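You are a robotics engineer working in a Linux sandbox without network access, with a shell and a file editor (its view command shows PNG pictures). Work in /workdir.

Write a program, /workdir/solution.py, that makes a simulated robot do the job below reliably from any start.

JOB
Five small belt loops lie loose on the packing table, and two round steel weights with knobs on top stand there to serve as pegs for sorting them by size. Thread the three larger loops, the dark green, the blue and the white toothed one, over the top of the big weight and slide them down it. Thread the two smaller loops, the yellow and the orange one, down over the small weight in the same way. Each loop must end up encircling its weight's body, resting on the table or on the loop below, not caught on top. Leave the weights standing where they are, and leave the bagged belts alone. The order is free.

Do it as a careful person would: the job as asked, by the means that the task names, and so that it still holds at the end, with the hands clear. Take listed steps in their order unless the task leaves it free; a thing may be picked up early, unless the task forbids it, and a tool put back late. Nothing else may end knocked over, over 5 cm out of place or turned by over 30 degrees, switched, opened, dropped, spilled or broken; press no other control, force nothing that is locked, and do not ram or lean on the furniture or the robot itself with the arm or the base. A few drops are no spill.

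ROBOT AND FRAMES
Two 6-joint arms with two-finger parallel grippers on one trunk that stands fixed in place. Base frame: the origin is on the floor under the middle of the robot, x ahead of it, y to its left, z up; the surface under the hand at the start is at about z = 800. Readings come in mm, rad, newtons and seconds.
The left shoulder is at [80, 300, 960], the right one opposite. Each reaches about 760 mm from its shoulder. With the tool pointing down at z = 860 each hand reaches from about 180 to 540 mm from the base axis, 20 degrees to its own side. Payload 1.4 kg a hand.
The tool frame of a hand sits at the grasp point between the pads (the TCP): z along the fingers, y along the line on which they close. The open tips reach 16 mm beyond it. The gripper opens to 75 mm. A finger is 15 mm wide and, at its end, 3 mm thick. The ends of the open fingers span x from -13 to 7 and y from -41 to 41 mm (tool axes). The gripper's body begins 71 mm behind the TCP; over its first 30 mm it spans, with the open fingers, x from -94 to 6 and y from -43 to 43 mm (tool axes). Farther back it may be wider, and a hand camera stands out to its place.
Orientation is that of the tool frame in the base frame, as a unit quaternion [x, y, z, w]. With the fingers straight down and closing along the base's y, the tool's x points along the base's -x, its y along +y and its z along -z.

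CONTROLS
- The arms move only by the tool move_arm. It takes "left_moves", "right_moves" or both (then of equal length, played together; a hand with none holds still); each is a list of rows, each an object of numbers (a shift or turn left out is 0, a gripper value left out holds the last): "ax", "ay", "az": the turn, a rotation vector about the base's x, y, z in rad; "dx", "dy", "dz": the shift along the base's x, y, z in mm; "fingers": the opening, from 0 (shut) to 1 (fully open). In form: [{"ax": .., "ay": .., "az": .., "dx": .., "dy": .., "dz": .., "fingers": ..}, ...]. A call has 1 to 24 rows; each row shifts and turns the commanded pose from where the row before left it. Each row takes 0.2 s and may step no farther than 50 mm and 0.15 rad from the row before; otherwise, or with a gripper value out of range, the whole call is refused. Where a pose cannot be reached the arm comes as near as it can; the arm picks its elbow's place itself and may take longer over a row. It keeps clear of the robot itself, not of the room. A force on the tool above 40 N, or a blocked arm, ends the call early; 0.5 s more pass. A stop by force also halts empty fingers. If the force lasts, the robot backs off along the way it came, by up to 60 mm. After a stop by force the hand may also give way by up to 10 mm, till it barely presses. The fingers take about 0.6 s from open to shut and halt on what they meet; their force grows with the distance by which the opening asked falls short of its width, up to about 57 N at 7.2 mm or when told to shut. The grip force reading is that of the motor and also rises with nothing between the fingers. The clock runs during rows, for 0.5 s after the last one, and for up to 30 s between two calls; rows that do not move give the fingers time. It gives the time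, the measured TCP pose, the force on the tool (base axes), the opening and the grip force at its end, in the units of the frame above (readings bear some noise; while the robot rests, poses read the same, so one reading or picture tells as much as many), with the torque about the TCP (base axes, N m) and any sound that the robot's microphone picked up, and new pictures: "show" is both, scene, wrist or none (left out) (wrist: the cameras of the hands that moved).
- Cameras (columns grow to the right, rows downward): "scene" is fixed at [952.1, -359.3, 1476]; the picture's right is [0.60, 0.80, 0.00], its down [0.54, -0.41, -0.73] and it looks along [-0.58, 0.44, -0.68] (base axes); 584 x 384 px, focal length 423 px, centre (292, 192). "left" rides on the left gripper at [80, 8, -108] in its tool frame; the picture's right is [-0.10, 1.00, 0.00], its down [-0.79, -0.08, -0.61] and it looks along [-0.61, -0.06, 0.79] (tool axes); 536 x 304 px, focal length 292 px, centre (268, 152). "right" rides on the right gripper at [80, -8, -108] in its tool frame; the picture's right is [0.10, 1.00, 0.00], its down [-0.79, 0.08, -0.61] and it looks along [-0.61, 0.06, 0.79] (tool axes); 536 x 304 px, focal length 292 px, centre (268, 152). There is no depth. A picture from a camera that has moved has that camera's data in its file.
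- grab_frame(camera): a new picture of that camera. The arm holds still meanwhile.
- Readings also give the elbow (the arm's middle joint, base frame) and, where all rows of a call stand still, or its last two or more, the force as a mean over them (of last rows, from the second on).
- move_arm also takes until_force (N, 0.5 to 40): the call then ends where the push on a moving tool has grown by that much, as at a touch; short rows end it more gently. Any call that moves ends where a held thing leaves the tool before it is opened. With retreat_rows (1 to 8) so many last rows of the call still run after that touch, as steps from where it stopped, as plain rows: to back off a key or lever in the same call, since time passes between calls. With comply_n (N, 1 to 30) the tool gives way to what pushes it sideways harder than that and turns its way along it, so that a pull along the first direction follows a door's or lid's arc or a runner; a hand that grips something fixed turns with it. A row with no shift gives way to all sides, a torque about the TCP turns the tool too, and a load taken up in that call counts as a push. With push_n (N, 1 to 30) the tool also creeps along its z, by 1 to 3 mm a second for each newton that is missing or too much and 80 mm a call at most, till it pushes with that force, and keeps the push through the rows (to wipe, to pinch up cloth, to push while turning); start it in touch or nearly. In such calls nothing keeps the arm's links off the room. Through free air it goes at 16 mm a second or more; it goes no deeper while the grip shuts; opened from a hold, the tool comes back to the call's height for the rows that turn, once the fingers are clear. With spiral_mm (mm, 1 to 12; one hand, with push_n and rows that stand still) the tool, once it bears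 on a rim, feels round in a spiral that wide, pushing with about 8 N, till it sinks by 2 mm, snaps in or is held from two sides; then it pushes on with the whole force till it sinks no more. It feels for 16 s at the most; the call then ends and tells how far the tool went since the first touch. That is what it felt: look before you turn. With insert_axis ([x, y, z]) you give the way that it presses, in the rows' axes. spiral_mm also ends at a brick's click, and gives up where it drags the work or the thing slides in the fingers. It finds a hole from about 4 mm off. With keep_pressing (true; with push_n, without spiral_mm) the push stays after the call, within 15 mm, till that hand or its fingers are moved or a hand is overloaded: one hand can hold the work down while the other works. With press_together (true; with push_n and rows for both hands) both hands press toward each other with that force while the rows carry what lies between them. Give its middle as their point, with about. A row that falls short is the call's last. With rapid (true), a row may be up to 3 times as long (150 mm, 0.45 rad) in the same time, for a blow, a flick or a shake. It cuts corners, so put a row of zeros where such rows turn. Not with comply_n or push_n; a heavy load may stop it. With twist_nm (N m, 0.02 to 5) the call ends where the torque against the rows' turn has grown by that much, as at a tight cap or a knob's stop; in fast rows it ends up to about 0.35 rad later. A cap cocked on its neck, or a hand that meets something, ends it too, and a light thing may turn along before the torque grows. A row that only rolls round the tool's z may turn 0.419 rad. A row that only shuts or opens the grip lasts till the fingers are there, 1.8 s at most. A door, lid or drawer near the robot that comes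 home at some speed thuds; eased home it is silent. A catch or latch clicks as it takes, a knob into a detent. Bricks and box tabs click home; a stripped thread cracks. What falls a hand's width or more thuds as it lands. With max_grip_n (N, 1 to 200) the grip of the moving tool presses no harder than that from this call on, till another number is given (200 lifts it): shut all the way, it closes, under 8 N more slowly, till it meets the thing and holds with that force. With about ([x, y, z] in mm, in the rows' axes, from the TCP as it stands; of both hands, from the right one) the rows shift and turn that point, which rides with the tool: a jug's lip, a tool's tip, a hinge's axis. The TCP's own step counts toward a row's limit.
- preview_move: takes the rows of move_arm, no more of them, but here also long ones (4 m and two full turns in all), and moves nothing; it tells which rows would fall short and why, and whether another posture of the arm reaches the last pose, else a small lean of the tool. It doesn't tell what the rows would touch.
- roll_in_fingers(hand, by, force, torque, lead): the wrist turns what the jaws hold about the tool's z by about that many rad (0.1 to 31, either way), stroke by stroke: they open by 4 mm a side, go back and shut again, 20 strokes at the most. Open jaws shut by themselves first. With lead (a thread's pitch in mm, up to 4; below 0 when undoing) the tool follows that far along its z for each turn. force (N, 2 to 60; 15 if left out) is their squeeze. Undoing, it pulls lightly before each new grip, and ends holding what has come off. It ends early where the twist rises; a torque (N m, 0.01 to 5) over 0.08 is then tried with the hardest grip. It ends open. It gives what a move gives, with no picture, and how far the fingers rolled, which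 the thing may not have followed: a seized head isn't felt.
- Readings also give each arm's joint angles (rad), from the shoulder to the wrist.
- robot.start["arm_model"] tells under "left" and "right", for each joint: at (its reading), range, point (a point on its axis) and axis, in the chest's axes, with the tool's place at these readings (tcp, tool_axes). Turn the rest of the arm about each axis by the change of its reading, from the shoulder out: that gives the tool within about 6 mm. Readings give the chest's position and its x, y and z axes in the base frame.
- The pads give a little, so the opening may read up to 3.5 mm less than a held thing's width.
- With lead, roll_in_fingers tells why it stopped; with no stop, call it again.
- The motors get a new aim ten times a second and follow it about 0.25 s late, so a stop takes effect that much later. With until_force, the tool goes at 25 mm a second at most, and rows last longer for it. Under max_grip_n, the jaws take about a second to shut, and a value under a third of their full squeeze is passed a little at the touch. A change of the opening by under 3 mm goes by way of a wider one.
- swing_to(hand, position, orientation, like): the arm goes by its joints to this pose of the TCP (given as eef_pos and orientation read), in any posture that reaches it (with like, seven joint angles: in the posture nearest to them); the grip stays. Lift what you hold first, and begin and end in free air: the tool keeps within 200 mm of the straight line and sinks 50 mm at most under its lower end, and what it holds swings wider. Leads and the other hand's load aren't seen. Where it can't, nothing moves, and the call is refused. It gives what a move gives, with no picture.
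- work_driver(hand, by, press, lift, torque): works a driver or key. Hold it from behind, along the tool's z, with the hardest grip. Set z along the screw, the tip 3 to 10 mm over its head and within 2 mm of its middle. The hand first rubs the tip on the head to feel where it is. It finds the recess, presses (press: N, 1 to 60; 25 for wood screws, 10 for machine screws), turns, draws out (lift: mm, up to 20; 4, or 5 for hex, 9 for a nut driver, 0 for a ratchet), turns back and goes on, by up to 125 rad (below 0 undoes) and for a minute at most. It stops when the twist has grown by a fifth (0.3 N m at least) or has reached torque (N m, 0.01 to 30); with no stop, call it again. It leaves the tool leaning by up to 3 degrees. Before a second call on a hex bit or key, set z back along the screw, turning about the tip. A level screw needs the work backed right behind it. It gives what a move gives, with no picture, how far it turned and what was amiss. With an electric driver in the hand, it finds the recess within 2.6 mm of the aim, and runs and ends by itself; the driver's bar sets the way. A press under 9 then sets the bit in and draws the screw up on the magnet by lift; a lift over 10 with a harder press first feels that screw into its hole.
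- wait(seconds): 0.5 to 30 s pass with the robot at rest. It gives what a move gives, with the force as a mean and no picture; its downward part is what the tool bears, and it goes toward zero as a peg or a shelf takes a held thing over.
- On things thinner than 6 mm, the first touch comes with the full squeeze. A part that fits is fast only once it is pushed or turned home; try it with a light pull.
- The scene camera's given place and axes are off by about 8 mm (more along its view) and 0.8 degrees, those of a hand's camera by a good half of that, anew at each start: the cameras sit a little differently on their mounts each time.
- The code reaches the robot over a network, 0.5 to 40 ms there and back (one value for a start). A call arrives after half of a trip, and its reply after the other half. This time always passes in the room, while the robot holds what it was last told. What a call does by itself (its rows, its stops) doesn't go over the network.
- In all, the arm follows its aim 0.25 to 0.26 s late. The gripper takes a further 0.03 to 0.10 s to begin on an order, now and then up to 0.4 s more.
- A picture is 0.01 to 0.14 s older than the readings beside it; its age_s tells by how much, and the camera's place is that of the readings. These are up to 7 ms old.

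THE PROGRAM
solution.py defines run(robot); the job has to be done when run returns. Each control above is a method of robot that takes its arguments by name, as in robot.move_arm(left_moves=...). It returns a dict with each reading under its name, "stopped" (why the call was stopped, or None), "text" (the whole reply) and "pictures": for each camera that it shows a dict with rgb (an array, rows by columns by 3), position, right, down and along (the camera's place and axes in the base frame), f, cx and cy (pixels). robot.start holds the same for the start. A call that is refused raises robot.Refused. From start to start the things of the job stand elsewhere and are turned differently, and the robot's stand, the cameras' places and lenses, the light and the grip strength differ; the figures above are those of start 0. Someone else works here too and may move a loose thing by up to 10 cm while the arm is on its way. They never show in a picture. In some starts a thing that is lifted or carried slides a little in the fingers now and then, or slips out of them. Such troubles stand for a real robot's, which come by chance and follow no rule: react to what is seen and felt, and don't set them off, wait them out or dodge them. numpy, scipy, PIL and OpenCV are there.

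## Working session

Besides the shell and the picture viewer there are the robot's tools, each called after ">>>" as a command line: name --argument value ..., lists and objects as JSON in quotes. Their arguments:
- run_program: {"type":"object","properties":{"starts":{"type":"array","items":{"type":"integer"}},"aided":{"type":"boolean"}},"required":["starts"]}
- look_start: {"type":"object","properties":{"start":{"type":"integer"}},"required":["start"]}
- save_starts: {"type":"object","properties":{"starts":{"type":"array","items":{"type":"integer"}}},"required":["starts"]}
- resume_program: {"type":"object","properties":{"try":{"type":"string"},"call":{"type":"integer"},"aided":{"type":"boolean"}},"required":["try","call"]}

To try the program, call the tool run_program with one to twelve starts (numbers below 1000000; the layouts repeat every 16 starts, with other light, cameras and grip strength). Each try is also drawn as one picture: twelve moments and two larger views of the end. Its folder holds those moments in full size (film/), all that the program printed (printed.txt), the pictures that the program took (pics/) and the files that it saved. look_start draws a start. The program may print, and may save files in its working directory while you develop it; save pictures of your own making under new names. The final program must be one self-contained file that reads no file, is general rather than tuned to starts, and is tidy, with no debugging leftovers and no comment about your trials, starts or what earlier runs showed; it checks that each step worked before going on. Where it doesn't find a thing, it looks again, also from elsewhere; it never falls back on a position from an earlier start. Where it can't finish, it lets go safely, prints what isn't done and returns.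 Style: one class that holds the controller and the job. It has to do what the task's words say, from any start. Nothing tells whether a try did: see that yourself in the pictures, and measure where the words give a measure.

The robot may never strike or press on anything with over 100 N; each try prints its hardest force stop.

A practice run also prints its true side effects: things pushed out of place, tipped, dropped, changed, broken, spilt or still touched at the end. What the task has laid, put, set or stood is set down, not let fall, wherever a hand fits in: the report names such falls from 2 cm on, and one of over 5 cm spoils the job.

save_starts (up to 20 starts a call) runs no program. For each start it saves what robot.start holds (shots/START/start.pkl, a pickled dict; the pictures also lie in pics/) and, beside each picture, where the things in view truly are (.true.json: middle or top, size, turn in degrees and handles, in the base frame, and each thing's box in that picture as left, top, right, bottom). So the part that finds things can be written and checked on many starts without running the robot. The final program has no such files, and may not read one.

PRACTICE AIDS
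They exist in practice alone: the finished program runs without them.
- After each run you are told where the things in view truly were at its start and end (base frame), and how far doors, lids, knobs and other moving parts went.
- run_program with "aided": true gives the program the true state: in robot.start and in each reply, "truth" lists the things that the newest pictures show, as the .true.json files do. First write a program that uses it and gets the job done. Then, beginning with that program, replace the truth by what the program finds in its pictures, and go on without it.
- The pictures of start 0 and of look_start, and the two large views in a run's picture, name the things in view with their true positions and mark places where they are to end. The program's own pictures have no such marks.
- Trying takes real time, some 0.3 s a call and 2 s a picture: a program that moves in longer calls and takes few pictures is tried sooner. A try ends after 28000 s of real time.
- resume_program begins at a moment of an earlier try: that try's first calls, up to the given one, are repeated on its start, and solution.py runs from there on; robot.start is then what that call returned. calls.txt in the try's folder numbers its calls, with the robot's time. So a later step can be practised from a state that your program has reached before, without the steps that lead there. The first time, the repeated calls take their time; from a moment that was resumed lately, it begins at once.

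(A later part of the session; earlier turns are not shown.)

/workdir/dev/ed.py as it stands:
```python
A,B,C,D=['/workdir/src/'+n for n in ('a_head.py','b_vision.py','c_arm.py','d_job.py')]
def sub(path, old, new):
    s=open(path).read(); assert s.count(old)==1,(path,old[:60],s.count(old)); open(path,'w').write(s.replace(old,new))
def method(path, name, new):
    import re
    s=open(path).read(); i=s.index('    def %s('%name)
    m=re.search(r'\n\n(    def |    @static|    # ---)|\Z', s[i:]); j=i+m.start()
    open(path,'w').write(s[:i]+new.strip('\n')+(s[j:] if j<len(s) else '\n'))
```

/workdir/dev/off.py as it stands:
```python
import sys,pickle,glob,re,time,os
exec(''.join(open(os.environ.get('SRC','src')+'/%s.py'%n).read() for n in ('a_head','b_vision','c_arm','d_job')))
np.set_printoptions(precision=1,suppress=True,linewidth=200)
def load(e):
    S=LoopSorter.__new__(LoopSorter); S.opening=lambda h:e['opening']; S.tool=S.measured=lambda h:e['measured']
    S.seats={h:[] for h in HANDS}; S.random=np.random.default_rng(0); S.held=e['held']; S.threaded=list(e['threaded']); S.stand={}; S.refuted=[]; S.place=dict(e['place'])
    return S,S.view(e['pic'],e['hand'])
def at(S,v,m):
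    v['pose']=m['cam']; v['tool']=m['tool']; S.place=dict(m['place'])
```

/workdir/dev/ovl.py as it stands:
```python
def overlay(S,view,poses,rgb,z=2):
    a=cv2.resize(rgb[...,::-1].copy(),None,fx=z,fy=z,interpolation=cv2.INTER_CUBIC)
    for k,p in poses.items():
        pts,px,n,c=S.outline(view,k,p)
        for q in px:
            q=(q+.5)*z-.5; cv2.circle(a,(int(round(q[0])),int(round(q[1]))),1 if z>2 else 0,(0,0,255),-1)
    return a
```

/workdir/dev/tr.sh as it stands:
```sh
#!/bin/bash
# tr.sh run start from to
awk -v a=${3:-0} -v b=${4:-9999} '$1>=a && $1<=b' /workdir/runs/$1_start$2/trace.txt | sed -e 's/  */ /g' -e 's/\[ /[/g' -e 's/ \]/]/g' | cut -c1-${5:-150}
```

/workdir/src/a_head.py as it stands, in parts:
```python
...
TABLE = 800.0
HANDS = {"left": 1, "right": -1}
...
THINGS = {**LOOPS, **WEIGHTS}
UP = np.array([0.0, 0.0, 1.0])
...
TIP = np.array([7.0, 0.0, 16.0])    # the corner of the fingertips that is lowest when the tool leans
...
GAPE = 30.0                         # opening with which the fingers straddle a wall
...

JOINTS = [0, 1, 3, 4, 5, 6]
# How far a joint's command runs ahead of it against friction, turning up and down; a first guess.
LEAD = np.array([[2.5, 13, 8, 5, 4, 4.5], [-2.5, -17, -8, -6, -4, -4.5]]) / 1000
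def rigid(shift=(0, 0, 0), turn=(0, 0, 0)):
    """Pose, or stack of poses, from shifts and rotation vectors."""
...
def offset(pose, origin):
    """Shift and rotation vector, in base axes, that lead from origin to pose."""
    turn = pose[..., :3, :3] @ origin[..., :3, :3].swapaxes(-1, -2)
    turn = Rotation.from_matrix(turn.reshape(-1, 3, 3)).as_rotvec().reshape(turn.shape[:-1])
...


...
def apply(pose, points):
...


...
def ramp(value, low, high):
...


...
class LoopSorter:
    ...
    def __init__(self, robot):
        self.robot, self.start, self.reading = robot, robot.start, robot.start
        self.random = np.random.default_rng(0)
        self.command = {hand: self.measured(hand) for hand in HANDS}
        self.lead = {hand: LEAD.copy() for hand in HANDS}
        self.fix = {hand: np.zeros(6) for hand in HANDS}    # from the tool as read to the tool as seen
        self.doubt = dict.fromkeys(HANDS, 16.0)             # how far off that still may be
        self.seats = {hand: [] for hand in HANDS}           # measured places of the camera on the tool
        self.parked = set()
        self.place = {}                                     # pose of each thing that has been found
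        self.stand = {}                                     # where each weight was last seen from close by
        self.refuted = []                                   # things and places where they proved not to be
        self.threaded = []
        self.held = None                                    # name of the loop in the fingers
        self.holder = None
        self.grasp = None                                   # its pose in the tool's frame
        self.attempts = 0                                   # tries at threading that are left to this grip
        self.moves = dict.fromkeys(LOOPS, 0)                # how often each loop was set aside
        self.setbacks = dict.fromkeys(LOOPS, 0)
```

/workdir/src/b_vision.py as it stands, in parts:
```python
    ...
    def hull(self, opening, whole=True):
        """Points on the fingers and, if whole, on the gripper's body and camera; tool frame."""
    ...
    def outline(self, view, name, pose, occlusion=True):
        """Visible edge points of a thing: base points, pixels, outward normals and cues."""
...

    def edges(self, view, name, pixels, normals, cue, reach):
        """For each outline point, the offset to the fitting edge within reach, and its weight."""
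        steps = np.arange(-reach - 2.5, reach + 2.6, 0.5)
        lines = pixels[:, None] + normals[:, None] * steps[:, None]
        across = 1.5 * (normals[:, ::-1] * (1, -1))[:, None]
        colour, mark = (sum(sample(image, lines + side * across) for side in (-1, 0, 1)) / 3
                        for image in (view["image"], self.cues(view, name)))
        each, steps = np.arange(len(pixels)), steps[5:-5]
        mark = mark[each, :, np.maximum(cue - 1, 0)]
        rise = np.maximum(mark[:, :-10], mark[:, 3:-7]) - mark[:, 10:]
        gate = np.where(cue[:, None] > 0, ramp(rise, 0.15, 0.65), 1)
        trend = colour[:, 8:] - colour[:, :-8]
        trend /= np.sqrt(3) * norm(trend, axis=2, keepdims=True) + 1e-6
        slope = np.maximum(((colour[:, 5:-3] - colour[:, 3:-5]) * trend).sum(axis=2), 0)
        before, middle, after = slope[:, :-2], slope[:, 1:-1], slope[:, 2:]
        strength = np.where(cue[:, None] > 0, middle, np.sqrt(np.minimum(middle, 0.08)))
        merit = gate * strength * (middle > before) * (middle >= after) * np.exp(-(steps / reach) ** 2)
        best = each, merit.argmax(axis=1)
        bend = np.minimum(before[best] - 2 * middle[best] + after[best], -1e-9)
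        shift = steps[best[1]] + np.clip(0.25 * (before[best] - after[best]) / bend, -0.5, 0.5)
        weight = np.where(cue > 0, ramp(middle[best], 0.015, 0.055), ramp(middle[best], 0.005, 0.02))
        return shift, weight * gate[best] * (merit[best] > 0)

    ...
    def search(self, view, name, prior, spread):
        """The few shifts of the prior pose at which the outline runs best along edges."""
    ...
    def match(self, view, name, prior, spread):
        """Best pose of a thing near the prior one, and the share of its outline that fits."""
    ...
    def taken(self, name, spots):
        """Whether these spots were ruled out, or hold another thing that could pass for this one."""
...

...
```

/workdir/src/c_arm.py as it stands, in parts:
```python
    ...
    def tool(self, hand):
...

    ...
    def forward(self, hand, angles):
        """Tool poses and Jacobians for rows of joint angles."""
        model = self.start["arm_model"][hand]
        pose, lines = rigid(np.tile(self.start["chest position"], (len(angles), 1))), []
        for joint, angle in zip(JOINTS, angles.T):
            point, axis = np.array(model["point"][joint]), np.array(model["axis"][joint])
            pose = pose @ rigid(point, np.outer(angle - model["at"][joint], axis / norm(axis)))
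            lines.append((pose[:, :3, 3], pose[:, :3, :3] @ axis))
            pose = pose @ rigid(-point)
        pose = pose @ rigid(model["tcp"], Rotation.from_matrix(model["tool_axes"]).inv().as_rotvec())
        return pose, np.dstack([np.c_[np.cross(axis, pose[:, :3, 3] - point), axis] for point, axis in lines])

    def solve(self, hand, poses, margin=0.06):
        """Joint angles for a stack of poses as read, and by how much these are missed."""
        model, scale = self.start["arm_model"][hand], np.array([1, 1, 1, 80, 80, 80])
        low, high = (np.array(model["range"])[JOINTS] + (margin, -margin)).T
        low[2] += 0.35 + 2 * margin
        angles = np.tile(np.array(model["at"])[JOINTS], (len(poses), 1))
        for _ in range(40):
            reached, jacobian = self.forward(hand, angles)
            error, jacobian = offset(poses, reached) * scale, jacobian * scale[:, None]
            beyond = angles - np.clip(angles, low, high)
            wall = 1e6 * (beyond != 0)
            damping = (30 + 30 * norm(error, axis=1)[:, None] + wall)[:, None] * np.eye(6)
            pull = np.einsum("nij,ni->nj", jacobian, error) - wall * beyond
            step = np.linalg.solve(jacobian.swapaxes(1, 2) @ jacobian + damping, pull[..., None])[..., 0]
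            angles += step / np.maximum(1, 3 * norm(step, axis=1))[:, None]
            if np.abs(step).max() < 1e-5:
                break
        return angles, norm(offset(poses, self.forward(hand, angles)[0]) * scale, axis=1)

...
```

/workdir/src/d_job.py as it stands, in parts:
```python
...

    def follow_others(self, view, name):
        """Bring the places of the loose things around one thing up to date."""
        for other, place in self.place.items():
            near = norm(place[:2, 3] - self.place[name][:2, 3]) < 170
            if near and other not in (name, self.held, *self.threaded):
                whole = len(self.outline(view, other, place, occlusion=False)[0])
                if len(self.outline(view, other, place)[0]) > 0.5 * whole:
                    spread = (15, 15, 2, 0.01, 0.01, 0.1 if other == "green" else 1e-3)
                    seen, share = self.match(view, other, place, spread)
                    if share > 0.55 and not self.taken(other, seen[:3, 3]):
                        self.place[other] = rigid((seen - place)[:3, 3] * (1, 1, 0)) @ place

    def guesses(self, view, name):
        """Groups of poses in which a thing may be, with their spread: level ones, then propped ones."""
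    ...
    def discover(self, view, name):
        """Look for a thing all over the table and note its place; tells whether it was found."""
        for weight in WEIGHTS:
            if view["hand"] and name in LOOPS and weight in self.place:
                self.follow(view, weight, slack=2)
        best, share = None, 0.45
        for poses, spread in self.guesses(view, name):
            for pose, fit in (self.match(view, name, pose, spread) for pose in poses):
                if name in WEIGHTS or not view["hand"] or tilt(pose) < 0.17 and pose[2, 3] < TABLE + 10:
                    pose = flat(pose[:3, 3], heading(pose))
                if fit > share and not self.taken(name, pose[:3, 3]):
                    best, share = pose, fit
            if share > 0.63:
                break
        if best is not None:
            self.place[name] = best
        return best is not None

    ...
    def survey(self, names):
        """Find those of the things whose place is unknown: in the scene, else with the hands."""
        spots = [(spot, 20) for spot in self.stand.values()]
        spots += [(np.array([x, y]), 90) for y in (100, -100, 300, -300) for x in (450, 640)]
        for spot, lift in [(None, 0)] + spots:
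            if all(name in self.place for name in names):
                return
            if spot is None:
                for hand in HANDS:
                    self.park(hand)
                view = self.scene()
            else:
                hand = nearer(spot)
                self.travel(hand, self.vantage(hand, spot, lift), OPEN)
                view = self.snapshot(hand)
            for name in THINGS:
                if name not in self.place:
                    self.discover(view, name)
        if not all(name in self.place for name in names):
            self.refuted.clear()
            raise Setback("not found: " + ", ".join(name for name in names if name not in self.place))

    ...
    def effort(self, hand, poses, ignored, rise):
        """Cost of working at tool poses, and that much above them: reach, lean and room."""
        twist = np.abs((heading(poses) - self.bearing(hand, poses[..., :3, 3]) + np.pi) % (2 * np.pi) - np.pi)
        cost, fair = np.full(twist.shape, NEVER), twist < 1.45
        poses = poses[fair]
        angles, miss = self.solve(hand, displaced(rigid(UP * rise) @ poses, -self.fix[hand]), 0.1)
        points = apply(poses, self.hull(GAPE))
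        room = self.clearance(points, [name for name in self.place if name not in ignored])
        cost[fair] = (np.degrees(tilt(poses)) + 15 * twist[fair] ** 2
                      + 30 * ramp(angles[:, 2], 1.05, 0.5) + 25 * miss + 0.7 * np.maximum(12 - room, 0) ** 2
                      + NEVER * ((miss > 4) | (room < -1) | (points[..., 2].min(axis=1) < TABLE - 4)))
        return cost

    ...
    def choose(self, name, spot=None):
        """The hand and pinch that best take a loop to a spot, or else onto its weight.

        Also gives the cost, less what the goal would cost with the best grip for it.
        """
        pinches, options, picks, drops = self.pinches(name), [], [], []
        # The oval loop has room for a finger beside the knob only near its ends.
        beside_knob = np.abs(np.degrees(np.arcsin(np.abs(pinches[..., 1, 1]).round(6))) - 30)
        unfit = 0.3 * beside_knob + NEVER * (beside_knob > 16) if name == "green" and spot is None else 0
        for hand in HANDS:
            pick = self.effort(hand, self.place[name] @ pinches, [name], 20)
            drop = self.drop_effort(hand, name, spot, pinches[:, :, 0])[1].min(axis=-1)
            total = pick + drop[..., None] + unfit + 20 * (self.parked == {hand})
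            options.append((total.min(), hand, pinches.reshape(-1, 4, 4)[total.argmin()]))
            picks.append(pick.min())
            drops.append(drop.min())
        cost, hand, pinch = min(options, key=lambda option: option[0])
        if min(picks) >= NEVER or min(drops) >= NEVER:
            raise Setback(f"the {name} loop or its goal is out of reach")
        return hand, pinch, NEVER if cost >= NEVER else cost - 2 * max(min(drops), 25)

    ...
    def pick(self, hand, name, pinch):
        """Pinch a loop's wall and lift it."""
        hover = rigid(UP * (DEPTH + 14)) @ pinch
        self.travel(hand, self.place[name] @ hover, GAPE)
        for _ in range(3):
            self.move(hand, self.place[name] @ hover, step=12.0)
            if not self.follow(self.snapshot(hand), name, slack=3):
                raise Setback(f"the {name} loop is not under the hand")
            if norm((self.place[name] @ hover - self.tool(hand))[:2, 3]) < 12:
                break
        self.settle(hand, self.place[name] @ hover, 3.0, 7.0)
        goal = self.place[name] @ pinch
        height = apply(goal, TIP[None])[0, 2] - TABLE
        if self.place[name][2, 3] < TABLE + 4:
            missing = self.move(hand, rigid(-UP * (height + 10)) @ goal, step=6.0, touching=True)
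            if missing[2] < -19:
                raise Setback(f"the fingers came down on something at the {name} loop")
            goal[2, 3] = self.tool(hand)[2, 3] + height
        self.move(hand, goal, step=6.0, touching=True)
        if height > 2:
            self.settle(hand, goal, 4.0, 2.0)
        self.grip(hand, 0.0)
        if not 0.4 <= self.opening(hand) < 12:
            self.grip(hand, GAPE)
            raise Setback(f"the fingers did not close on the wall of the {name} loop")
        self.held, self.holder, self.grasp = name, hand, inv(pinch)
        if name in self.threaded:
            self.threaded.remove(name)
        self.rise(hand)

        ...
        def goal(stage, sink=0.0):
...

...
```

```bash
cd /workdir; dev/tr.sh 029 106 112 149 160 | grep -v "match v.* \(blue\|white\|orange\|yellow\|small\)"; echo; dev/tr.sh 029 111 118 157 160 | grep -v "match v.* \(blue\|white\|orange\|yellow\|small\)"
```

```text
112 182.7 move r [593.5 -174.8 903.1] lean 35 hd 13 miss [1. -1. -1.9] rot 0.3 F [-3.6, -1.5, 0.1] op 75.0 
113 183.4 match v34 green 0.85 [4.5 13.1 -8.1] [3.2 -1.3 -4.1] n 116 sp 23.9
113 183.4 fix [-7. 2.9 16.2] [-0.6 -3.7 0.1]
113 183.4 match v34 big 0.72 [-1.2 -0.4 4.] [-0.5 0.9 -0.] n 200 sp 15.0
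113 183.4 CHOOSE green None right lean 47 nu 30 excess 47
114 186.8 move r [629.6 -149. 902.1] lean 47 hd 50 miss [0.4 -0.3 -2.4] rot 0.4 F [5.1, 1.1, 1.5] op 30.5 
115 188.8 move r [629.6 -149. 842.5] lean 47 hd 50 miss [0.1 0.4 -0.7] rot 0.4 F [0.4, -0.7, 1.5] op 30.5 
116 189.5 match v35 green 0.79 [-2.5 2.2 3.6] [-1.7 1.9 1.9] n 99 sp 8.0
116 189.5 fix [-5.8 -0.5 11.4] [1.1 -5.6 0.1]
117 191.7 move r [629.4 -150.3 806.] lean 47 hd 52 miss [-3.3 -0.4 -10.9] rot 0.9 F [-8.1, -1.7, 2.3] op 30.5 T
118 192.6 move r [629.4 -150.3 821.4] lean 47 hd 52 miss [0.6 -0.6 2.] rot 0.4 F [-1.8, -0.6, -1.6] op 30.5 T
119 193.7 grip 0.0 -> 1.4
120 195.9 move r [631. -148.7 906.6] lean 47 hd 52 miss [1.2 0.2 7.9] rot 1.0 F [4.0, 0.3, 0.2] op 1.4 
121 196.9 move r [629.8 -148.9 907.1] lean 47 hd 52 miss [0.7 0.7 7.1] rot 0.5 F [2.0, 0.6, -0.2] op 1.4 
122 198.8 move r [525.6 -209.5 906.6] lean 47 hd 22 miss [10.5 -0.2 10.8] rot 1.4 F [-3.0, 0.7, -3.4] op 1.4 
123 199.6 match v36 green 0.64 [-0.7 3.5 0.5] [0.8 -2.5 6.9] n 80 sp 5.0
123 199.6 match v36 big 0.86 [3.6 -5.7 -0.9] [-0.1 0.2 0.] n 187 sp 13.7
123 199.6 rel seen [-31. -137.1 54.7] true [-26. -138. 56.] tilt 2.4 2 fix [-9.8 5.1 11.9] [1.2 -5.8 0.1]
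123 199.6 DESCENT green (array([0., 0., 74.]), 3.0) (array([0. , 0. , 52.1]), 3.0) (array([0. , 0. , 44.1]), 3.0)
124 201.8 move r [547.3 -65.7 907.2] lean 44 hd 23 miss [0.7 -0.2 -1.7] rot 0.4 F [-5.9, -2.7, -0.6] op 1.4 
125 203.0 move r [547.3 -65.7 895.2] lean 44 hd 23 miss [-1.7 -1.3 -5.7] rot 0.8 F [1.3, -0.4, 2.6] op 1.4 
126 203.7 match v37 green 0.61 [-0.8 -0.1 0.2] [-0.2 0.1 0.6] n 80 sp 5.0
126 203.7 match v37 big 0.72 [-3.3 -2.1 1.2] [-0.7 -0.6 0.] n 151 sp 5.6
126 203.7 rel seen [5.1 2.7 51.9] true [6. 3. 52.] tilt 1.0 1 fix [-5.6 6.1 11.3] [1.8 -5.2 0.]
127 205.4 move r [548.3 -65.4 895.] lean 45 hd 22 miss [-0.1 1.2 4.1] rot 0.5 F [5.1, 1.4, -0.9] op 1.4 
128 206.1 match v38 green 0.62 [-0.1 -0.1 -0.1] [0.2 0.2 0.3] n 80 sp 5.0
128 206.1 match v38 big 0.75 [-0.1 0.2 0.8] [-0. 0. -0.] n 133 sp 4.0
128 206.1 rel seen [-0. -1.6 42.3] true [0. -2. 42.] tilt 0.6 1 fix [-5.6 5.8 10.5] [1.8 -5.3 0.]
129 207.6 move r [548.4 -65. 895.] lean 45 hd 22 miss [0.2 0.5 1.7] rot 0.2 F [3.7, 1.3, -0.5] op 1.4 
130 209.1 move r [548.4 -65. 873.1] lean 45 hd 22 miss [-3.6 -1.9 -12.4] rot 1.4 F [1.4, 1.1, 4.2] op 1.4 
130 209.1 SETBACK the green loop caught on the big weight
131 210.3 move r [552. -63.1 907.2] lean 46 hd 22 miss [1.4 0. -0.2] rot 0.3 F [-0.5, -0.7, -1.8] op 1.4 
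132 212.0 move r [528.2 -205.9 907.5] lean 44 hd 22 miss [-3.2 1.6 -1.8] rot 0.4 F [2.9, 0.4, -0.9] op 1.4 
133 212.8 match v39 green 0.68 [0.1 0. -0.1] [-0. 0. -0.1] n 80 sp 5.0
133 212.8 match v39 big 0.83 [2.7 2.7 -0.2] [0.4 0.4 -0.] n 194 sp 11.7
133 212.8 rel seen [-20.6 -145.5 63.1] true [-15. -146. 64.] tilt 0.5 1 fix [-9. 3.9 11.2] [1.4 -5.7 0.1]
133 212.8 DESCENT green (array([0., 0., 74.]), 3.0) (array([0. , 0. , 52.1]), 3.0) (array([0. , 0. , 44.1]), 3.0)
134 215.2 move r [548.3 -65.1 907.1] lean 45 hd 22 miss [-0.5 -1.2 1.2] rot 0.3 F [-7.1, -2.8, 0.3] op 1.4 
135 216.4 move r [548.3 -65.1 895.1] lean 45 hd 22 miss [-0.6 -1.2 -1.1] rot 0.3 F [-0.5, 0.3, 1.6] op 1.4 
136 217.1 match v40 green 0.60 [-0.4 0.1 0.1] [-0.2 -0. 0.1] n 80 sp 5.0
136 217.1 match v40 big 0.74 [-2.4 -3.6 0.5] [-0.3 -0.4 0.] n 160 sp 5.6
136 217.1 rel seen [3.2 4.6 48.] true [4. 5. 48.] tilt 0.4 1 fix [-5.9 7. 11.1] [1.7 -5.3 0.]
137 218.7 move r [548.8 -65.2 895.] lean 45 hd 22 miss [0.5 0.2 1.8] rot 0.1 F [9.3, 4.0, -0.2] op 1.4 
138 219.4 match v41 green 0.57 [-0.1 -0.2 0.3] [-0. -0. 0.3] n 81 sp 5.0
138 219.4 match v41 big 0.73 [0.4 -1.2 0.4] [0. 0.1 -0.] n 152 sp 4.0
138 219.4 rel seen [-0.7 0.9 45.8] true [0. 1. 45.] tilt 0.1 0 fix [-6.4 8.2 10.7] [1.7 -5.3 0.]
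139 221.5 move r [549. -64.8 872.9] lean 45 hd 22 miss [0.7 -0.6 1.] rot 0.3 F [0.3, 0.8, 1.0] op 1.4 
140 222.3 match v42 green 0.76 [-1.4 -0. 0.2] [-0.5 0.9 1.4] n 63 sp 5.0
140 222.3 match v42 big 0.74 [0. 0.2 -0.3] [-0.1 -0.1 -0.] n 112 sp 2.5
140 222.3 rel seen [-2.1 0.1 24.8] true [0. 1. 24.] tilt 1.3 0 fix [-6.3 7.9 11.] [1.8 -5.3 0.]
141 224.0 move r [550.7 -64.2 872.5] lean 46 hd 20 miss [1.1 -0.1 1.6] rot 0.5 F [3.2, 2.4, -1.0] op 1.4 
142 225.1 move r [550.7 -64.2 860.5] lean 46 hd 20 miss [-1.4 0.5 -4.5] rot 0.6 F [0.0, 0.0, 2.4] op 1.4 T
143 225.8 match v43 green 0.61 [-0.4 -0.5 -0.2] [-0.4 0.1 -0.6] n 60 sp 5.0
143 225.8 match v43 big 0.75 [-0.4 0.5 -0.9] [-0. -0.1 -0.] n 88 sp 2.5
143 225.8 rel seen [1.6 -1.4 18.6] true [3. -1. 18.] tilt 0.3 1 fix [-5.8 7.4 12.] [1.8 -5.2 0.]
144 227.6 move r [551.7 -62.9 865.9] lean 46 hd 20 miss [-0.3 0.1 0.2] rot 0.2 F [-4.6, -3.3, 1.7] op 6.4 T
145 229.1 move r [552. -63. 902.6] lean 46 hd 20 miss [-0.4 -0.1 -0.5] rot 0.4 F [-0.4, 0.3, -2.4] op 6.4 
146 230.9 move r [520.9 -111.5 903.5] lean 24 hd 22 miss [0.5 -0.4 -0.8] rot 0.4 F [-8.2, -2.9, -1.3] op 74.8 
147 231.6 match v44 big 0.63 [3. -0.8 5.5] [0.1 -0.4 0.] n 169 sp 11.8
147 231.6 fix [-8.1 8.4 7.] [1.7 -4.7 0.]
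147 231.6 match v44 green 0.64 [0.6 -0.5 0.8] [-0.7 1.1 -2.6] n 91 sp 4.0
148 235.4 move r [300. -380. 950.] lean 0 hd -17 miss [1.9 -0.6 -2.4] rot 0.2 F [1.6, 0.3, 0.1] op 74.8 
149 235.4 end real 659 leads {'left': [[2.0, 11.0, 10.0, 5.0, 5.0, 5.0], [-5.0, -15.0, -10.0, -9.0, -5.0, -4.0]], 'right': [[4.0, 8.0, 10.0, 2.0, 6.0, 8.0], [-2

118 184.8 move r [677.8 -178.2 842.6] lean 47 hd 4 miss [-0.8 -0.4 -3.7] rot 0.3 F [-0.1, -1.2, 1.5] op 30.4 
119 185.5 match v35 green 0.80 [0.7 0.6 6.3] [-0.5 2.2 -3.3] n 101 sp 6.7
119 185.5 fix [-11.6 -0.7 4.9] [2.1 -0.8 -0.]
120 187.7 move r [675.7 -177.2 806.] lean 47 hd 1 miss [-1.7 1.3 -11.4] rot 1.1 F [-9.6, -2.8, 3.5] op 30.4 T
121 188.8 move r [675.7 -177.2 822.8] lean 47 hd 1 miss [0.3 1.4 3.6] rot 0.2 F [-6.2, -2.3, 0.1] op 30.4 T
122 189.8 move r [675.7 -177.2 822.8] lean 47 hd 1 miss [0.3 1.4 3.6] rot 0.2 F [-5.2, -2.1, 0.1] op 30.4 
123 190.7 move r [675.7 -177.2 822.8] lean 47 hd 1 miss [0.2 1.3 0.9] rot 0.2 F [-6.6, -1.4, 1.0] op 30.4 
124 191.9 grip 0.0 -> 1.3
125 194.2 move r [676.4 -177.9 906.6] lean 47 hd 1 miss [0.5 1.1 8.5] rot 0.6 F [7.0, 1.2, 1.0] op 1.3 
126 195.2 move r [675.9 -179. 907.] lean 47 hd 1 miss [0.1 -0.1 2.5] rot 0.3 F [-6.1, -1.2, -1.2] op 1.3 
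127 198.3 move r [439.9 64.2 906.6] lean 47 hd 34 miss [0. 0.1 0.3] rot 0.1 F [3.1, 3.1, 1.0] op 1.3 
128 199.1 match v36 green 0.79 [0.4 -3.5 1.2] [0.5 0.4 -7.3] n 68 sp 5.0
128 199.1 match v36 big 0.75 [-4.7 -2.9 7.4] [0.2 -1.1 0.] n 195 sp 18.0
128 199.1 rel seen [-126.6 65.2 55.1] true [-129. 63. 55.] tilt 1.5 1 fix [-5. 2.7 -0.2] [1.9 0.3 -0.]
128 199.1 DESCENT green (array([0., 0., 74.]), 3.0) (array([0. , 0. , 52.1]), 3.0) (array([0. , 0. , 44.1]), 3.0)
129 201.5 move r [568.7 2.3 905.8] lean 47 hd 27 miss [0.1 -0.4 -0.1] rot 0.3 F [-6.2, -4.3, -1.7] op 1.3 
130 202.6 move r [568.7 2.3 893.8] lean 47 hd 27 miss [-0.1 -1.6 -3.8] rot 0.2 F [-0.2, -0.3, 1.5] op 1.3 
131 203.3 match v37 green 0.81 [-0.4 -0.8 0.3] [-0.1 0. -0.8] n 67 sp 5.0
131 203.3 match v37 big 0.82 [1.5 2.3 -1.9] [-0.2 0.9 -0.] n 174 sp 5.9
131 203.3 rel seen [-3.1 -1.8 53.2] true [-2. 0. 53.] tilt 1.0 2 fix [-8.1 -0. 1.4] [2.1 -0.6 -0.]
132 205.0 move r [569.6 3.1 893.4] lean 47 hd 28 miss [0.8 -0.7 -0.1] rot 0.3 F [-5.5, -2.7, -0.6] op 1.3 
133 205.7 match v38 green 0.81 [-0.1 -0. -0.] [-0. 0.1 -0.1] n 66 sp 5.0
133 205.7 match v38 big 0.80 [0.4 -0.6 -0.1] [-0.1 0.2 -0.] n 164 sp 4.0
133 205.7 rel seen [-1.5 1.1 47.4] true [0. 3. 47.] tilt 0.1 1 fix [-8.7 0.4 1.4] [2.3 -0.7 -0.]
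134 207.3 move r [569.7 3.1 893.4] lean 47 hd 28 miss [1.6 -0.3 -0.5] rot 0.2 F [-6.2, -3.2, -0.4] op 1.3 
135 208.2 move r [569.7 3.1 893.4] lean 47 hd 28 miss [-0.5 -0.9 -1.5] rot 0.1 F [-6.1, -3.5, -1.1] op 1.3 
136 209.8 move r [569.7 3.1 871.5] lean 47 hd 28 miss [-3.6 -3. -13.8] rot 1.8 F [2.2, 1.8, 3.8] op 1.3 
136 209.8 SETBACK the green loop caught on the big weight
137 210.9 move r [573.3 6.1 905.8] lean 49 hd 28 miss [3.2 2.2 11.9] rot 1.4 F [2.6, 1.1, -2.9] op 1.3 
138 212.7 move r [439.9 64.2 905.5] lean 47 hd 34 miss [-0.2 -1.8 1.7] rot 0.1 F [7.3, 6.5, -0.5] op 1.3 
139 213.4 match v39 green 0.81 [-0.2 0.2 -0.3] [-0. 0.1 0.2] n 67 sp 5.0
139 213.4 match v39 big 0.73 [-1.8 -1.3 3.5] [0.3 -0.5 -0.] n 193 sp 12.0
139 213.4 rel seen [-130.7 64.7 55.4] true [-132. 63. 56.] tilt 1.1 1 fix [-6.1 2.3 -1.2] [1.9 -0.2 -0.]
139 213.4 DESCENT green (array([0., 0., 74.]), 3.0) (array([0. , 0. , 52.1]), 3.0) (array([0. , 0. , 44.1]), 3.0)
140 215.9 move r [569.7 2.9 905.7] lean 47 hd 28 miss [-0.8 1.9 2.2] rot 0.3 F [-6.5, -3.3, -0.4] op 1.3 
141 217.0 move r [569.7 2.9 893.7] lean 47 hd 28 miss [1.8 0.6 0.4] rot 0.3 F [-0.2, 0.9, 2.2] op 1.3 
142 217.8 match v40 green 0.82 [-0.3 -0.1 0.1] [-0.1 -0.1 -0.1] n 67 sp 5.0
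142 217.8 match v40 big 0.83 [-0.1 3.7 -2.8] [-0.3 0.5 -0.] n 168 sp 5.9
142 217.8 rel seen [-2.6 -4.9 49.6] true [-1. -4. 49.] tilt 0.4 1 fix [-6.7 -2. 1.3] [2.3 -0.7 -0.]
143 219.2 move r [570.1 3. 893.5] lean 47 hd 28 miss [1.9 2.1 3.9] rot 0.8 F [-5.3, -4.2, -1.2] op 1.3 
144 220.2 move r [570.1 3. 893.5] lean 47 hd 28 miss [-1.3 -0.3 -2.3] rot 0.7 F [6.8, 4.3, 0.0] op 1.3 
145 221.1 move r [570.1 3. 893.5] lean 47 hd 28 miss [0.8 -0. -0.2] rot 0.3 F [-2.8, -2.3, -0.4] op 1.3 
146 221.8 match v41 green 0.81 [0.2 -0.3 0.] [-0. -0. -0.1] n 67 sp 5.0
146 221.8 match v41 big 0.80 [0.3 -0. -0.1] [-0. 0. -0.] n 163 sp 4.0
146 221.8 rel seen [-1.2 -0.3 47.6] true [0. 1. 47.] tilt 0.1 1 fix [-7. -2. 1.4] [2.3 -0.7 -0.]
147 223.9 move r [570. 3.2 871.6] lean 47 hd 28 miss [1.1 0.5 1.3] rot 0.5 F [4.0, 1.1, 2.2] op 1.3 
148 224.6 match v42 green 0.75 [-0.1 -0.1 0.2] [-0. -0.1 -0.3] n 60 sp 5.0
148 224.6 match v42 big 0.84 [0.3 0.2 -0.1] [0. -0.1 0.] n 98 sp 2.6
148 224.6 rel seen [-1.1 -1.1 23.7] true [1. 1. 23.] tilt 0.5 1 fix [-7.2 -2.2 1.5] [2.3 -0.6 -0.]
149 226.2 move r [570.3 3.3 871.4] lean 47 hd 29 miss [-0.8 0.8 0.7] rot 0.3 F [-5.7, -2.9, -0.2] op 1.3 
150 227.4 move r [570.3 3.3 859.4] lean 47 hd 29 miss [1.6 -0.7 -4.3] rot 0.3 F [-2.1, -1.5, 2.4] op 1.3 T
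151 228.1 match v43 green 0.68 [-0.2 -0.1 0.2] [0.3 0.2 0.] n 59 sp 5.0
151 228.1 match v43 big 0.75 [-0.2 0.2 -0.5] [-0. 0.1 0.] n 69 sp 2.5
151 228.1 rel seen [-1.6 0.5 18.4] true [0. 2. 18.] tilt 0.3 1 fix [-7.1 -2.4 2.] [2.3 -0.7 -0.]
152 229.6 move r [570.1 1.7 864.2] lean 47 hd 29 miss [-0.1 0.1 0.4] rot 0.2 F [5.1, 3.5, -0.6] op 6.6 T
153 231.2 move r [570.2 1.6 902.4] lean 48 hd 29 miss [-0.3 0.3 -0.] rot 0.1 F [1.8, 0.9, -1.7] op 6.6 
154 232.7 move r [510.8 0.3 903.4] lean 30 hd 34 miss [-0.6 -0.3 2.1] rot 0.2 F [-3.7, -2.9, -0.6] op 75.0 
155 233.5 match v44 big 0.80 [-1.2 -2.6 2.1] [-0.1 -0.1 -0.] n 134 sp 11.5
155 233.5 fix [-5.7 0. -0.1] [2.4 -0.6 -0.]
155 233.5 match v44 green 0.67 [2.3 0.7 0.4] [-0.8 0.6 0.1] n 90 sp 4.0
156 237.9 move r [300. -380. 950.] lean 0 hd -17 miss [-0.1 -0.2 -3.5] rot 0.7 F [-4.2, 1.7, -2.6] op 75.0 
157 237.9 end real 672 leads {'left': [[5.0, 16.0, -4.0, 6.0, 5.0, 5.0], [-1.0, -11.0, -15.0, 1.0, -5.0, -4.0]], 'right': [[1.0, 12.0, 8.0, 4.0, 2.0, 3.0], [-4.
```

```bash
cd /workdir; cat > dev/t_sc3.py <<'E'
exec(open('dev/off.py').read())
V=pickle.load(open('runs/029_start109/views.pkl','rb')); e=V[2]
S,v=load(e); S.place={}
for name in THINGS:
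    if name!='small': S.discover(v,name)
for poses,sp in S.guesses(v,'small'):
    for p in poses:
        q,sh=S.match(v,'small',p,sp); print(p[:3,3],q[:3,3],round(sh,2),len(S.outline(v,'small',q)[0]),len(S.outline(v,'small',q,False)[0]))
E
python3 dev/t_sc3.py
```

```text
[504.  -4. 800.] [511.5 -13.4 800.1] 0.7 45 252
[556.  52. 800.] [544.7  44.  801.3] 0.44 168 250
[472. -24. 800.] [464.4 -58.6 801.1] 0.51 241 253
[572. 156. 800.] [560.1 145.3 799.9] 0.76 248 248
[440.   0. 800.] [419.9  -6.1 801.4] 0.52 242 252
[460. -88. 800.] [460.5 -61.5 797.1] 0.52 240 253
[580.  20. 800.] [571.1  18.  801.2] 0.39 192 251
[516.  48. 800.] [542.7  43.  798.4] 0.45 159 250
[ 420. -108.  800.] [443.8 -74.2 794.4] 0.5 241 253
[540. 136. 800.] [558.7 144.6 798.1] 0.76 248 248
[536. -24. 800.] [514.  -11.9 801. ] 0.65 36 251
[400.   4. 800.] [416.2  -8.2 798.3] 0.53 240 252
[492. 152. 800.] [482.  146.  800.2] 0.42 244 251
[ 640. -120.  800.] [ 631.8 -139.2  799.5] 0.43 239 249
[512. 108. 800.] [542.7 137.7 798.3] 0.4 248 248
[488. -60. 800.] [463.8 -58.9 800.5] 0.5 241 253
[ 488. -116.  800.] [474.7 -91.3 798.3] 0.4 253 253
[400. 232. 800.] [394.7 210.8 800.9] 0.49 245 250
[ 656. -312.  800.] [ 634.  -314.2  801.1] 0.47 253 253
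[472.  20. 800.] [446.2   8.4 803.4] 0.43 251 251
```

```bash
cd /workdir; dev/tr.sh 027 53 69 83 170; grep -h "grip 0.0" runs/02[5-9]_start*/trace.txt | awk '{print $NF}' | sort -n | uniq -c | awk '{printf "%s x%s; ",$2,$1}'
```

```text
 69 133.2 fix [15.1 -0.3 -1.9] [-0.4 0.3 -0.]
 69 133.2 discover v20 left yellow False False [550.0, 231.0, 824.0] 51
 70 136.0 move l [532.6 231.9 922.6] lean 6 hd -8 miss [-1. -1.9 -3.2] rot 0.4 F [2.4, -1.1, 0.9] op 75.0 
 71 136.7 fix [12.7 -2. -0.6] [-1. -0.1 -0.]
 71 136.7 fix [14.7 -0.5 0.8] [-1.1 -0.1 -0.]
 71 136.7 discover v21 left yellow [567.9 228.5 820.2] 49 [550.0, 231.0, 824.0] 51
 72 141.4 move l [535.1 233.1 902.6] lean 6 hd -8 miss [0.4 -0.6 3.] rot 0.7 F [-7.0, 0.6, -1.4] op 75.0 
 73 142.2 match v22 yellow 0.83 [0.3 -1.2 0.1] [0.1 0. 0.] n 121 sp 10.1
 73 142.2 fix [14.4 0.7 0.7] [-1.1 -0.1 -0.]
 73 142.2 match v22 small 0.67 [0.7 -0. -0.9] [0.2 0.1 0.] n 222 sp 15.0
 73 142.2 CHOOSE yellow None left lean 18 nu 30 excess 131
 74 147.8 move l [550.2 228.5 927.8] lean 54 hd 55 miss [1. 0.2 0.3] rot 0.3 F [4.4, 0.0, -0.3] op 29.4 
 75 149.7 move l [550.2 228.5 867.] lean 54 hd 55 miss [1.2 -0.9 1.3] rot 0.6 F [-0.6, -0.2, 2.9] op 29.4 
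 76 150.4 match v23 yellow 0.75 [4.1 0. -0.6] [-1.4 -2.5 -0.] n 108 sp 11.6
 76 150.4 fix [12.3 -0.4 2.3] [0.3 2.4 0.]
 77 152.1 move l [550.2 228.5 867.] lean 54 hd 55 miss [0.8 0.5 1.] rot 0.2 F [0.3, -0.5, 1.8] op 29.4 
 78 153.7 move l [565.5 222.3 852.5] lean 54 hd 55 miss [0.2 -1.8 -0.3] rot 0.3 F [-3.6, 2.0, 2.0] op 29.4 T
 79 159.4 grip 0.0 -> 7.0
 80 161.8 move l [567.7 222.6 941.1] lean 54 hd 55 miss [8.4 -0.9 18.3] rot 3.5 F [-1.0, 0.7, -5.3] op 7.0 
 81 162.9 move l [559.3 223.5 939.9] lean 51 hd 56 miss [7.6 -0.9 13.9] rot 2.6 F [-0.2, 0.5, -4.3] op 7.0 
 82 167.1 move l [534.9 297.4 907.2] lean 18 hd -8 miss [0.1 -0.4 5.1] rot 0.2 F [-4.4, 0.0, -3.2] op 7.0 
 83 167.8 TRUTH small [564.0, 226.0, 819.0] -> [528.0, 316.0, 876.0] tilt 88
 83 167.8 match v24 yellow 0.67 [-1.7 -3.9 -5.7] [-2. 11. -0.] n 79 sp 5.0
 83 167.8 match v24 small 0.03 [-8.6 5.8 -0.3] [0. -0.3 -0.] n 246 sp 16.9
 83 167.8 discover v24 left small False False [528.0, 316.0, 876.0] 88
1.2 x5; 1.3 x14; 1.4 x21; 1.5 x16; 1.6 x6; 1.7 x6; 1.9 x1; 2.0 x4; 2.1 x2; 2.2 x4; 2.3 x10; 2.4 x3; 2.5 x1; 3.2 x1; 3.3 x1; 3.4 x1; 4.0 x2; 4.6 x2; 5.0 x1; 5.1 x1; 5.2 x1; 5.4 x1; 5.5 x1; 5.7 x1; 5.8 x3; 5.9 x1; 6.2 x2; 6.6 x4; 6.7 x1; 6.8 x1; 6.9 x2; 7.0 x2; 7.1 x1; 7.6 x1; 
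```

```bash
cd /workdir; python3 dev/vw.py 027:53 21 22 23 24
```

```text
(no output)
```

View /workdir/view/s.png

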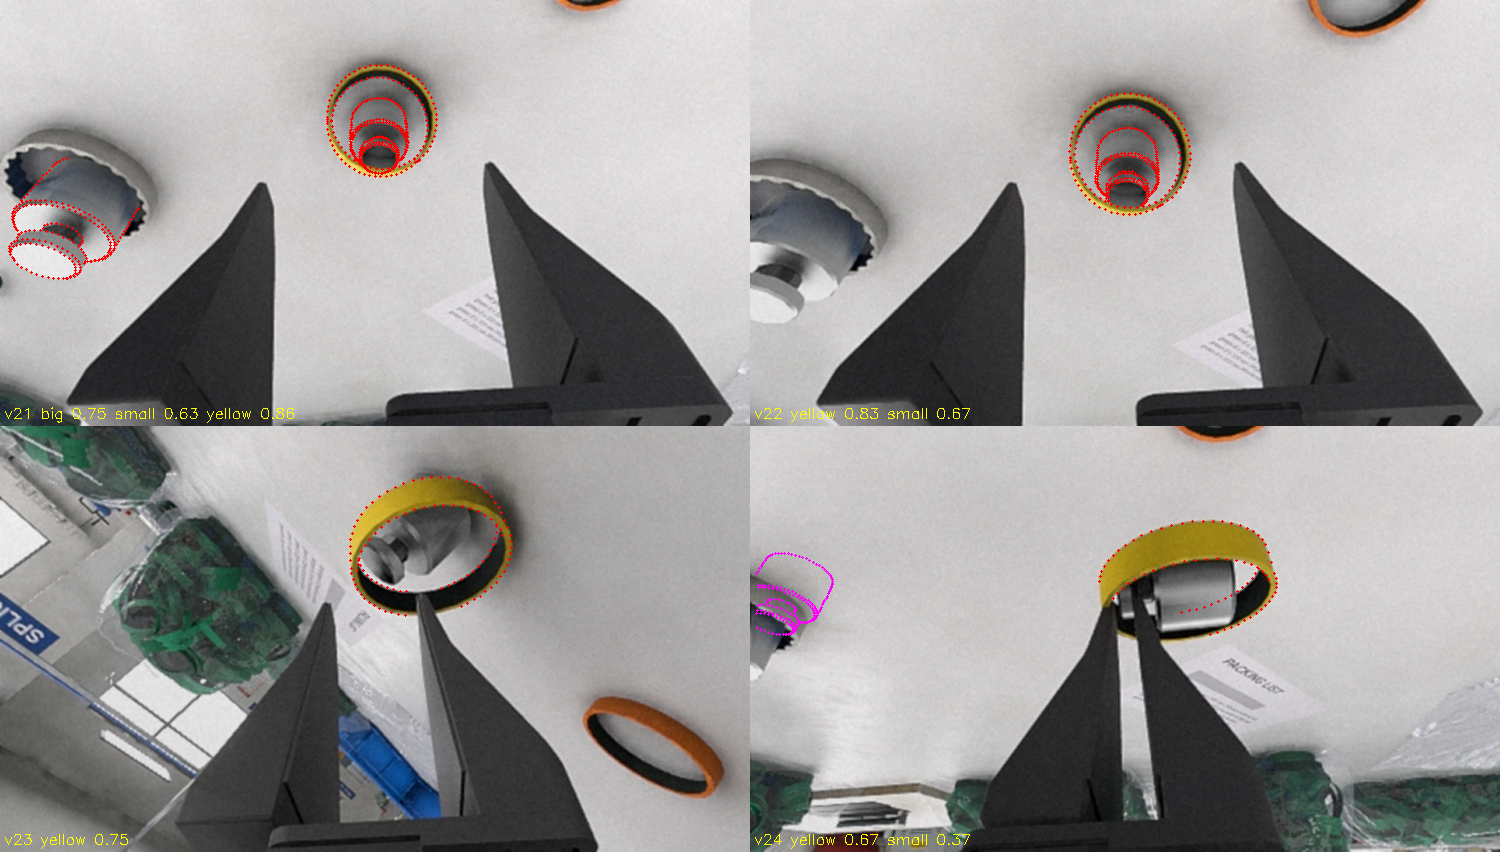

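```bash
cd /workdir; cp -r src dev/src_028; python3 - <<'E'
exec(open('dev/ed.py').read())
# visible share
sub(B,'''    def edges(self, view''','''    def exposure(self, view, name, pose):
        """The share of a thing's outline that is in the picture and not hidden."""
        return len(self.outline(view, name, pose)[0]) / (len(self.outline(view, name, pose, False)[0]) + 1)

    def edges(self, view''')
method(D,'follow_others','''
    def follow_others(self, view, name):
        """Bring the places of the loose things around one thing up to date."""
        for other, place in self.place.items():
            near = norm(place[:2, 3] - self.place[name][:2, 3]) < 170
            loose = other not in (name, self.held, *self.threaded)
            if near and loose and self.exposure(view, other, place) > 0.5:
                spread = (15, 15, 2, 0.01, 0.01, 0.1 if other == "green" else 1e-3)
                seen, share = self.match(view, other, place, spread)
                if share > 0.55 and not self.taken(other, seen[:3, 3]):
                    self.place[other] = rigid((seen - place)[:3, 3] * (1, 1, 0)) @ place
''')
sub(D,"if fit > share and not self.taken(name, pose[:3, 3]):","if fit > share and not self.taken(name, pose[:3, 3]) and self.exposure(view, name, pose) > 0.3:")
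# closing sweep
sub(D,"points = apply(poses, self.hull(GAPE))","points = apply(poses, np.r_[self.hull(GAPE), self.hull(GAPE / 4, whole=False)])")
# failed pinches
sub(A,'''        self.threaded = []
''','''        self.missed = []                                    # tool poses at which a pinch failed
        self.threaded = []
''')
sub(D,'''            pick = self.effort(hand, self.place[name] @ pinches, [name], 20)
''','''            pick = self.effort(hand, self.place[name] @ pinches, [name], 20) + shunned
''')
sub(D,'''        for hand in HANDS:
            pick = self''','''        shunned = sum(40 * ramp(norm(offset(self.place[name] @ pinches, pose) * TOLERANCE, axis=-1), 40, 10)
                      for pose in self.missed)
        for hand in HANDS:
            pick = self''')
sub(D,"TOLERANCE","SCALE")
sub(A,'''JOINTS = [0, 1, 3, 4, 5, 6]
''','''SCALE = np.array([1, 1, 1, 80, 80, 80])    # weighs shifts against turns
JOINTS = [0, 1, 3, 4, 5, 6]
''')
sub(C,'''model, scale = self.start["arm_model"][hand], np.array([1, 1, 1, 80, 80, 80])''','''model = self.start["arm_model"][hand]''')
s=open(C).read().replace("* scale","* SCALE"); open(C,'w').write(s)
sub(D,'''        height = apply(goal, TIP[None])[0, 2] - TABLE
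''','''        self.missed.append(goal.copy())
        height = apply(goal, TIP[None])[0, 2] - TABLE
''')
sub(D,'''rigid(-UP * (height + 10)) @ goal, step=6.0, touching=True)
            if missing[2] < -19:''','''rigid(-UP * (height + 7)) @ goal, step=5.0, touching=True)
            if missing[2] < -16:''')
sub(D,'''        self.held, self.holder, self.grasp = name, hand, inv(pinch)
''','''        self.missed.pop()
        self.held, self.holder, self.grasp = name, hand, inv(pinch)
''')
E
awk 'length>110 {print FILENAME": "FNR": "length}' src/*.py; sed -i 's/S.refuted=\[\];/S.refuted=[]; S.missed=[];/' dev/off.py
cat > dev/touch2.py <<'E'
import glob,re,sys,numpy as np
R=[]
for f in sorted(sum((glob.glob('runs/%s_*/trace.txt'%r) for r in sys.argv[1:]),[])):
    for l in open(f):
        m=re.search(r'move (.) \[(.*?)\] lean (\S+) hd (\S+) miss \[(.*?)\] rot (\S+) F \[(.*?)\] op (\S+) T',l)
        if m:
            p=np.array(m[2].split(),float); miss=np.array(m[5].split(),float); F=np.array(m[7].split(','),float)
            if p[2]<812 and float(m[8])>25: R.append((miss[2],np.linalg.norm(F)))
R=np.array(R); print(len(R)); print(np.percentile(R,[0,2,10,50,90,98,100],axis=0).T.round(1))
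E
python3 dev/touch2.py 025 029
```

```text
src/d_job.py: 84: 111
84
[[-13.2 -12.  -10.6  -9.7  -8.7  -6.6  -5.8]
 [  3.2   4.5   5.6   8.5  12.6  18.8  22.7]]
```

```bash
cd /workdir; python3 - <<'E'
exec(open('dev/ed.py').read())
sub(D,'''                if fit > share and not self.taken(name, pose[:3, 3]) and self.exposure(view, name, pose) > 0.3:
''','''                free = not self.taken(name, pose[:3, 3])
                if fit > share and free and self.exposure(view, name, pose) > 0.3:
''')
E
cat > dev/nudge.py <<'E'
import glob,sys,pickle,re,numpy as np
np.set_printoptions(precision=1,suppress=True,linewidth=200)
for f in sorted(sum((glob.glob('runs/%s_*/views.pkl'%r) for r in sys.argv[1:]),[])):
    V=pickle.load(open(f,'rb')); T=open(f.replace('views.pkl','trace.txt')).read()
    for name in ('orange','yellow'):
        idx=[i for i,e in enumerate(V) if e['held']==name]
        if not idx: continue
        i0,i1=idx[0],idx[-1]; c=lambda i,k='small':np.array(V[i]['truth'][k]['centre'],float)
        m=V[i1]['matches'][0]; tool=m['tool']; y=tool[:2,1]/np.linalg.norm(tool[:2,1]); 
        w=c(i1); rel=c(i1,name)-w
        side=np.sign((m['pose'][:2,3]-tool[:2,3])@y); inward=side*y; fw=np.array([y[1],-y[0]])
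        d1,d2=(c(i1)-c(i0))[:2],(c(i1+1)-c(i1))[:2]
        rad=(m['pose'][:2,3]-tool[:2,3])
        D=re.findall(r'DESCENT %s.*\(array\(\[([^\]]*)\]\), (\S+)\)'%name,T)[-1]
        print(f[5:17].ljust(13),name,'lean %2.0f'%np.degrees(np.arccos(-tool[2,2])),'op',V[i1]['opening'],'lowering',np.array([d1@inward,d1@fw]),'release',np.array([d2@inward,d2@fw]),'rel',np.array([rel[:2]@inward,rel[:2]@fw,rel[2]]),'room',D[1],D[0].split(',')[2])
E
python3 dev/nudge.py 025 029
```

```text
025_start23/  orange lean  8 op 5.3 lowering [0. 0.] release [ 5.4 -0.2] rel [-2.2  0.2 -1. ] room -1.3  12. 
025_start23/  yellow lean  1 op 7.0 lowering [0. 0.] release [ 1.9 -0.7] rel [-2.5  2.  -1. ] room 3.5  10.6
025_start26/  orange lean 25 op 1.3 lowering [0. 0.] release [6.1 0. ] rel [-0.3  2.  -2. ] room 1.3  12.
025_start26/  yellow lean 23 op 1.5 lowering [0. 0.] release [ 2. -0.] rel [-1.  0.  1.] room 3.1  10.6
025_start32/  orange lean 25 op 5.8 lowering [1.  0.2] release [5.9 1.1] rel [-2.1  0.6 -3. ] room 1.1  12. 
025_start32/  yellow lean 24 op 1.4 lowering [0. 0.] release [1. 0.] rel [-4. -1. -5.] room 3.9  10.6
025_start33/  orange lean 24 op 1.3 lowering [0. 0.] release [3.  0.5] rel [-0.2  1.  -4. ] room 0.7  12. 
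025_start33/  yellow lean 25 op 1.7 lowering [0. 0.] release [3.6 0.2] rel [-1.9 -1.2 -4. ] room 2.9  10.6
025_start35/  orange lean  1 op 1.6 lowering [0. 0.] release [0. 0.] rel [-4.1  0.4 -2. ] room 0.2  12. 
025_start35/  yellow lean  1 op 1.6 lowering [0. 0.] release [1.  0.2] rel [-4.8 -1.8 -2. ] room 2.6  10.6
025_start36/  orange lean 28 op 1.2 lowering [0. 0.] release [ 5.1 -0.1] rel [-2.1  0.6 -2. ] room 0.1  12. 
025_start36/  yellow lean 24 op 1.2 lowering [0. 0.] release [1.8 1.3] rel [-0.8 -1.2 -2. ] room 3.5  10.6
025_start37/  orange lean 18 op 1.2 lowering [0. 0.] release [3. 0.] rel [-1. -0. -5.] room 0.3  12. 
025_start37/  yellow lean 15 op 1.6 lowering [0. 0.] release [ 4.1 -0.4] rel [-0.9  0.3 -2. ] room 3.5  10.6
025_start38/  orange lean 34 op 1.4 lowering [0. 0.] release [3.9 0.7] rel [-2.1  0.6 -4. ] room 1.2  12.
025_start38/  yellow lean 35 op 1.4 lowering [0. 0.] release [2.  0.4] rel [-1.  -0.2 -5. ] room 3.1  10.6
025_start39/  orange lean  2 op 5.8 lowering [0. 0.] release [6.7 0.8] rel [-2.2 -0.3 -3. ] room 1.0  12. 
025_start39/  yellow lean  3 op 6.9 lowering [0. 0.] release [ 3.9 -0.7] rel [-2.   0.3 -3. ] room 2.7  10.6
025_start40/  orange lean  1 op 1.5 lowering [0. 0.] release [ 7.3 -0.5] rel [-0.6  1.3 -3. ] room 0.7  12. 
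025_start40/  yellow lean  4 op 4.2 lowering [0. 0.] release [ 1.5 -1.6] rel [-1.6 -1.5 -4. ] room 3.5  10.6
025_start41/  orange lean 28 op 1.5 lowering [0. 0.] release [3.5 0.8] rel [-2.8  1.  -4. ] room 1.3  12.
025_start41/  yellow lean 28 op 1.5 lowering [0. 0.] release [ 2. -0.] rel [-2. -3.  0.] room 3.1  10.6
025_start42/  orange lean 24 op 1.3 lowering [0. 0.] release [ 3.2 -0.1] rel [-2.6 -1.2 -5. ] room 0.6  12. 
025_start42/  yellow lean 19 op 1.3 lowering [0. 0.] release [3.6 0.2] rel [ 0.5  0.9 -2. ] room 3.4  10.6
029_start106  orange lean 24 op 1.4 lowering [0. 0.] release [6. 1.] rel [-1.  1. -4.] room 1.4  12. 
029_start106  yellow lean 25 op 1.4 lowering [0. 0.] release [ 3. -0.] rel [-1. -1. -4.] room 3.1  10.6
029_start109  orange lean 48 op 1.4 lowering [0. 0.] release [5.4 0.2] rel [-1.6 -1.5 -2. ] room 0.4  12. 
029_start109  yellow lean 24 op 1.5 lowering [0. 0.] release [1.3 0.6] rel [-3.8  1.4 -2. ] room 3.1  10.6
029_start110  orange lean 24 op 1.5 lowering [0. 0.] release [3.6 0.2] rel [-1.5 -2.6 -5. ] room 0.9  12.
029_start110  yellow lean 24 op 1.5 lowering [0. 0.] release [1. 0.] rel [-5. -0. -4.] room 3.1  10.6
029_start111  orange lean  2 op 5.9 lowering [0. 0.] release [4.1 0.3] rel [-3.1 -0.5 -2. ] room 0.5  12. 
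029_start111  yellow lean  2 op 4.6 lowering [0. 0.] release [0. 0.] rel [-3.3 -1.4  0. ] room 3.3  10.6
```

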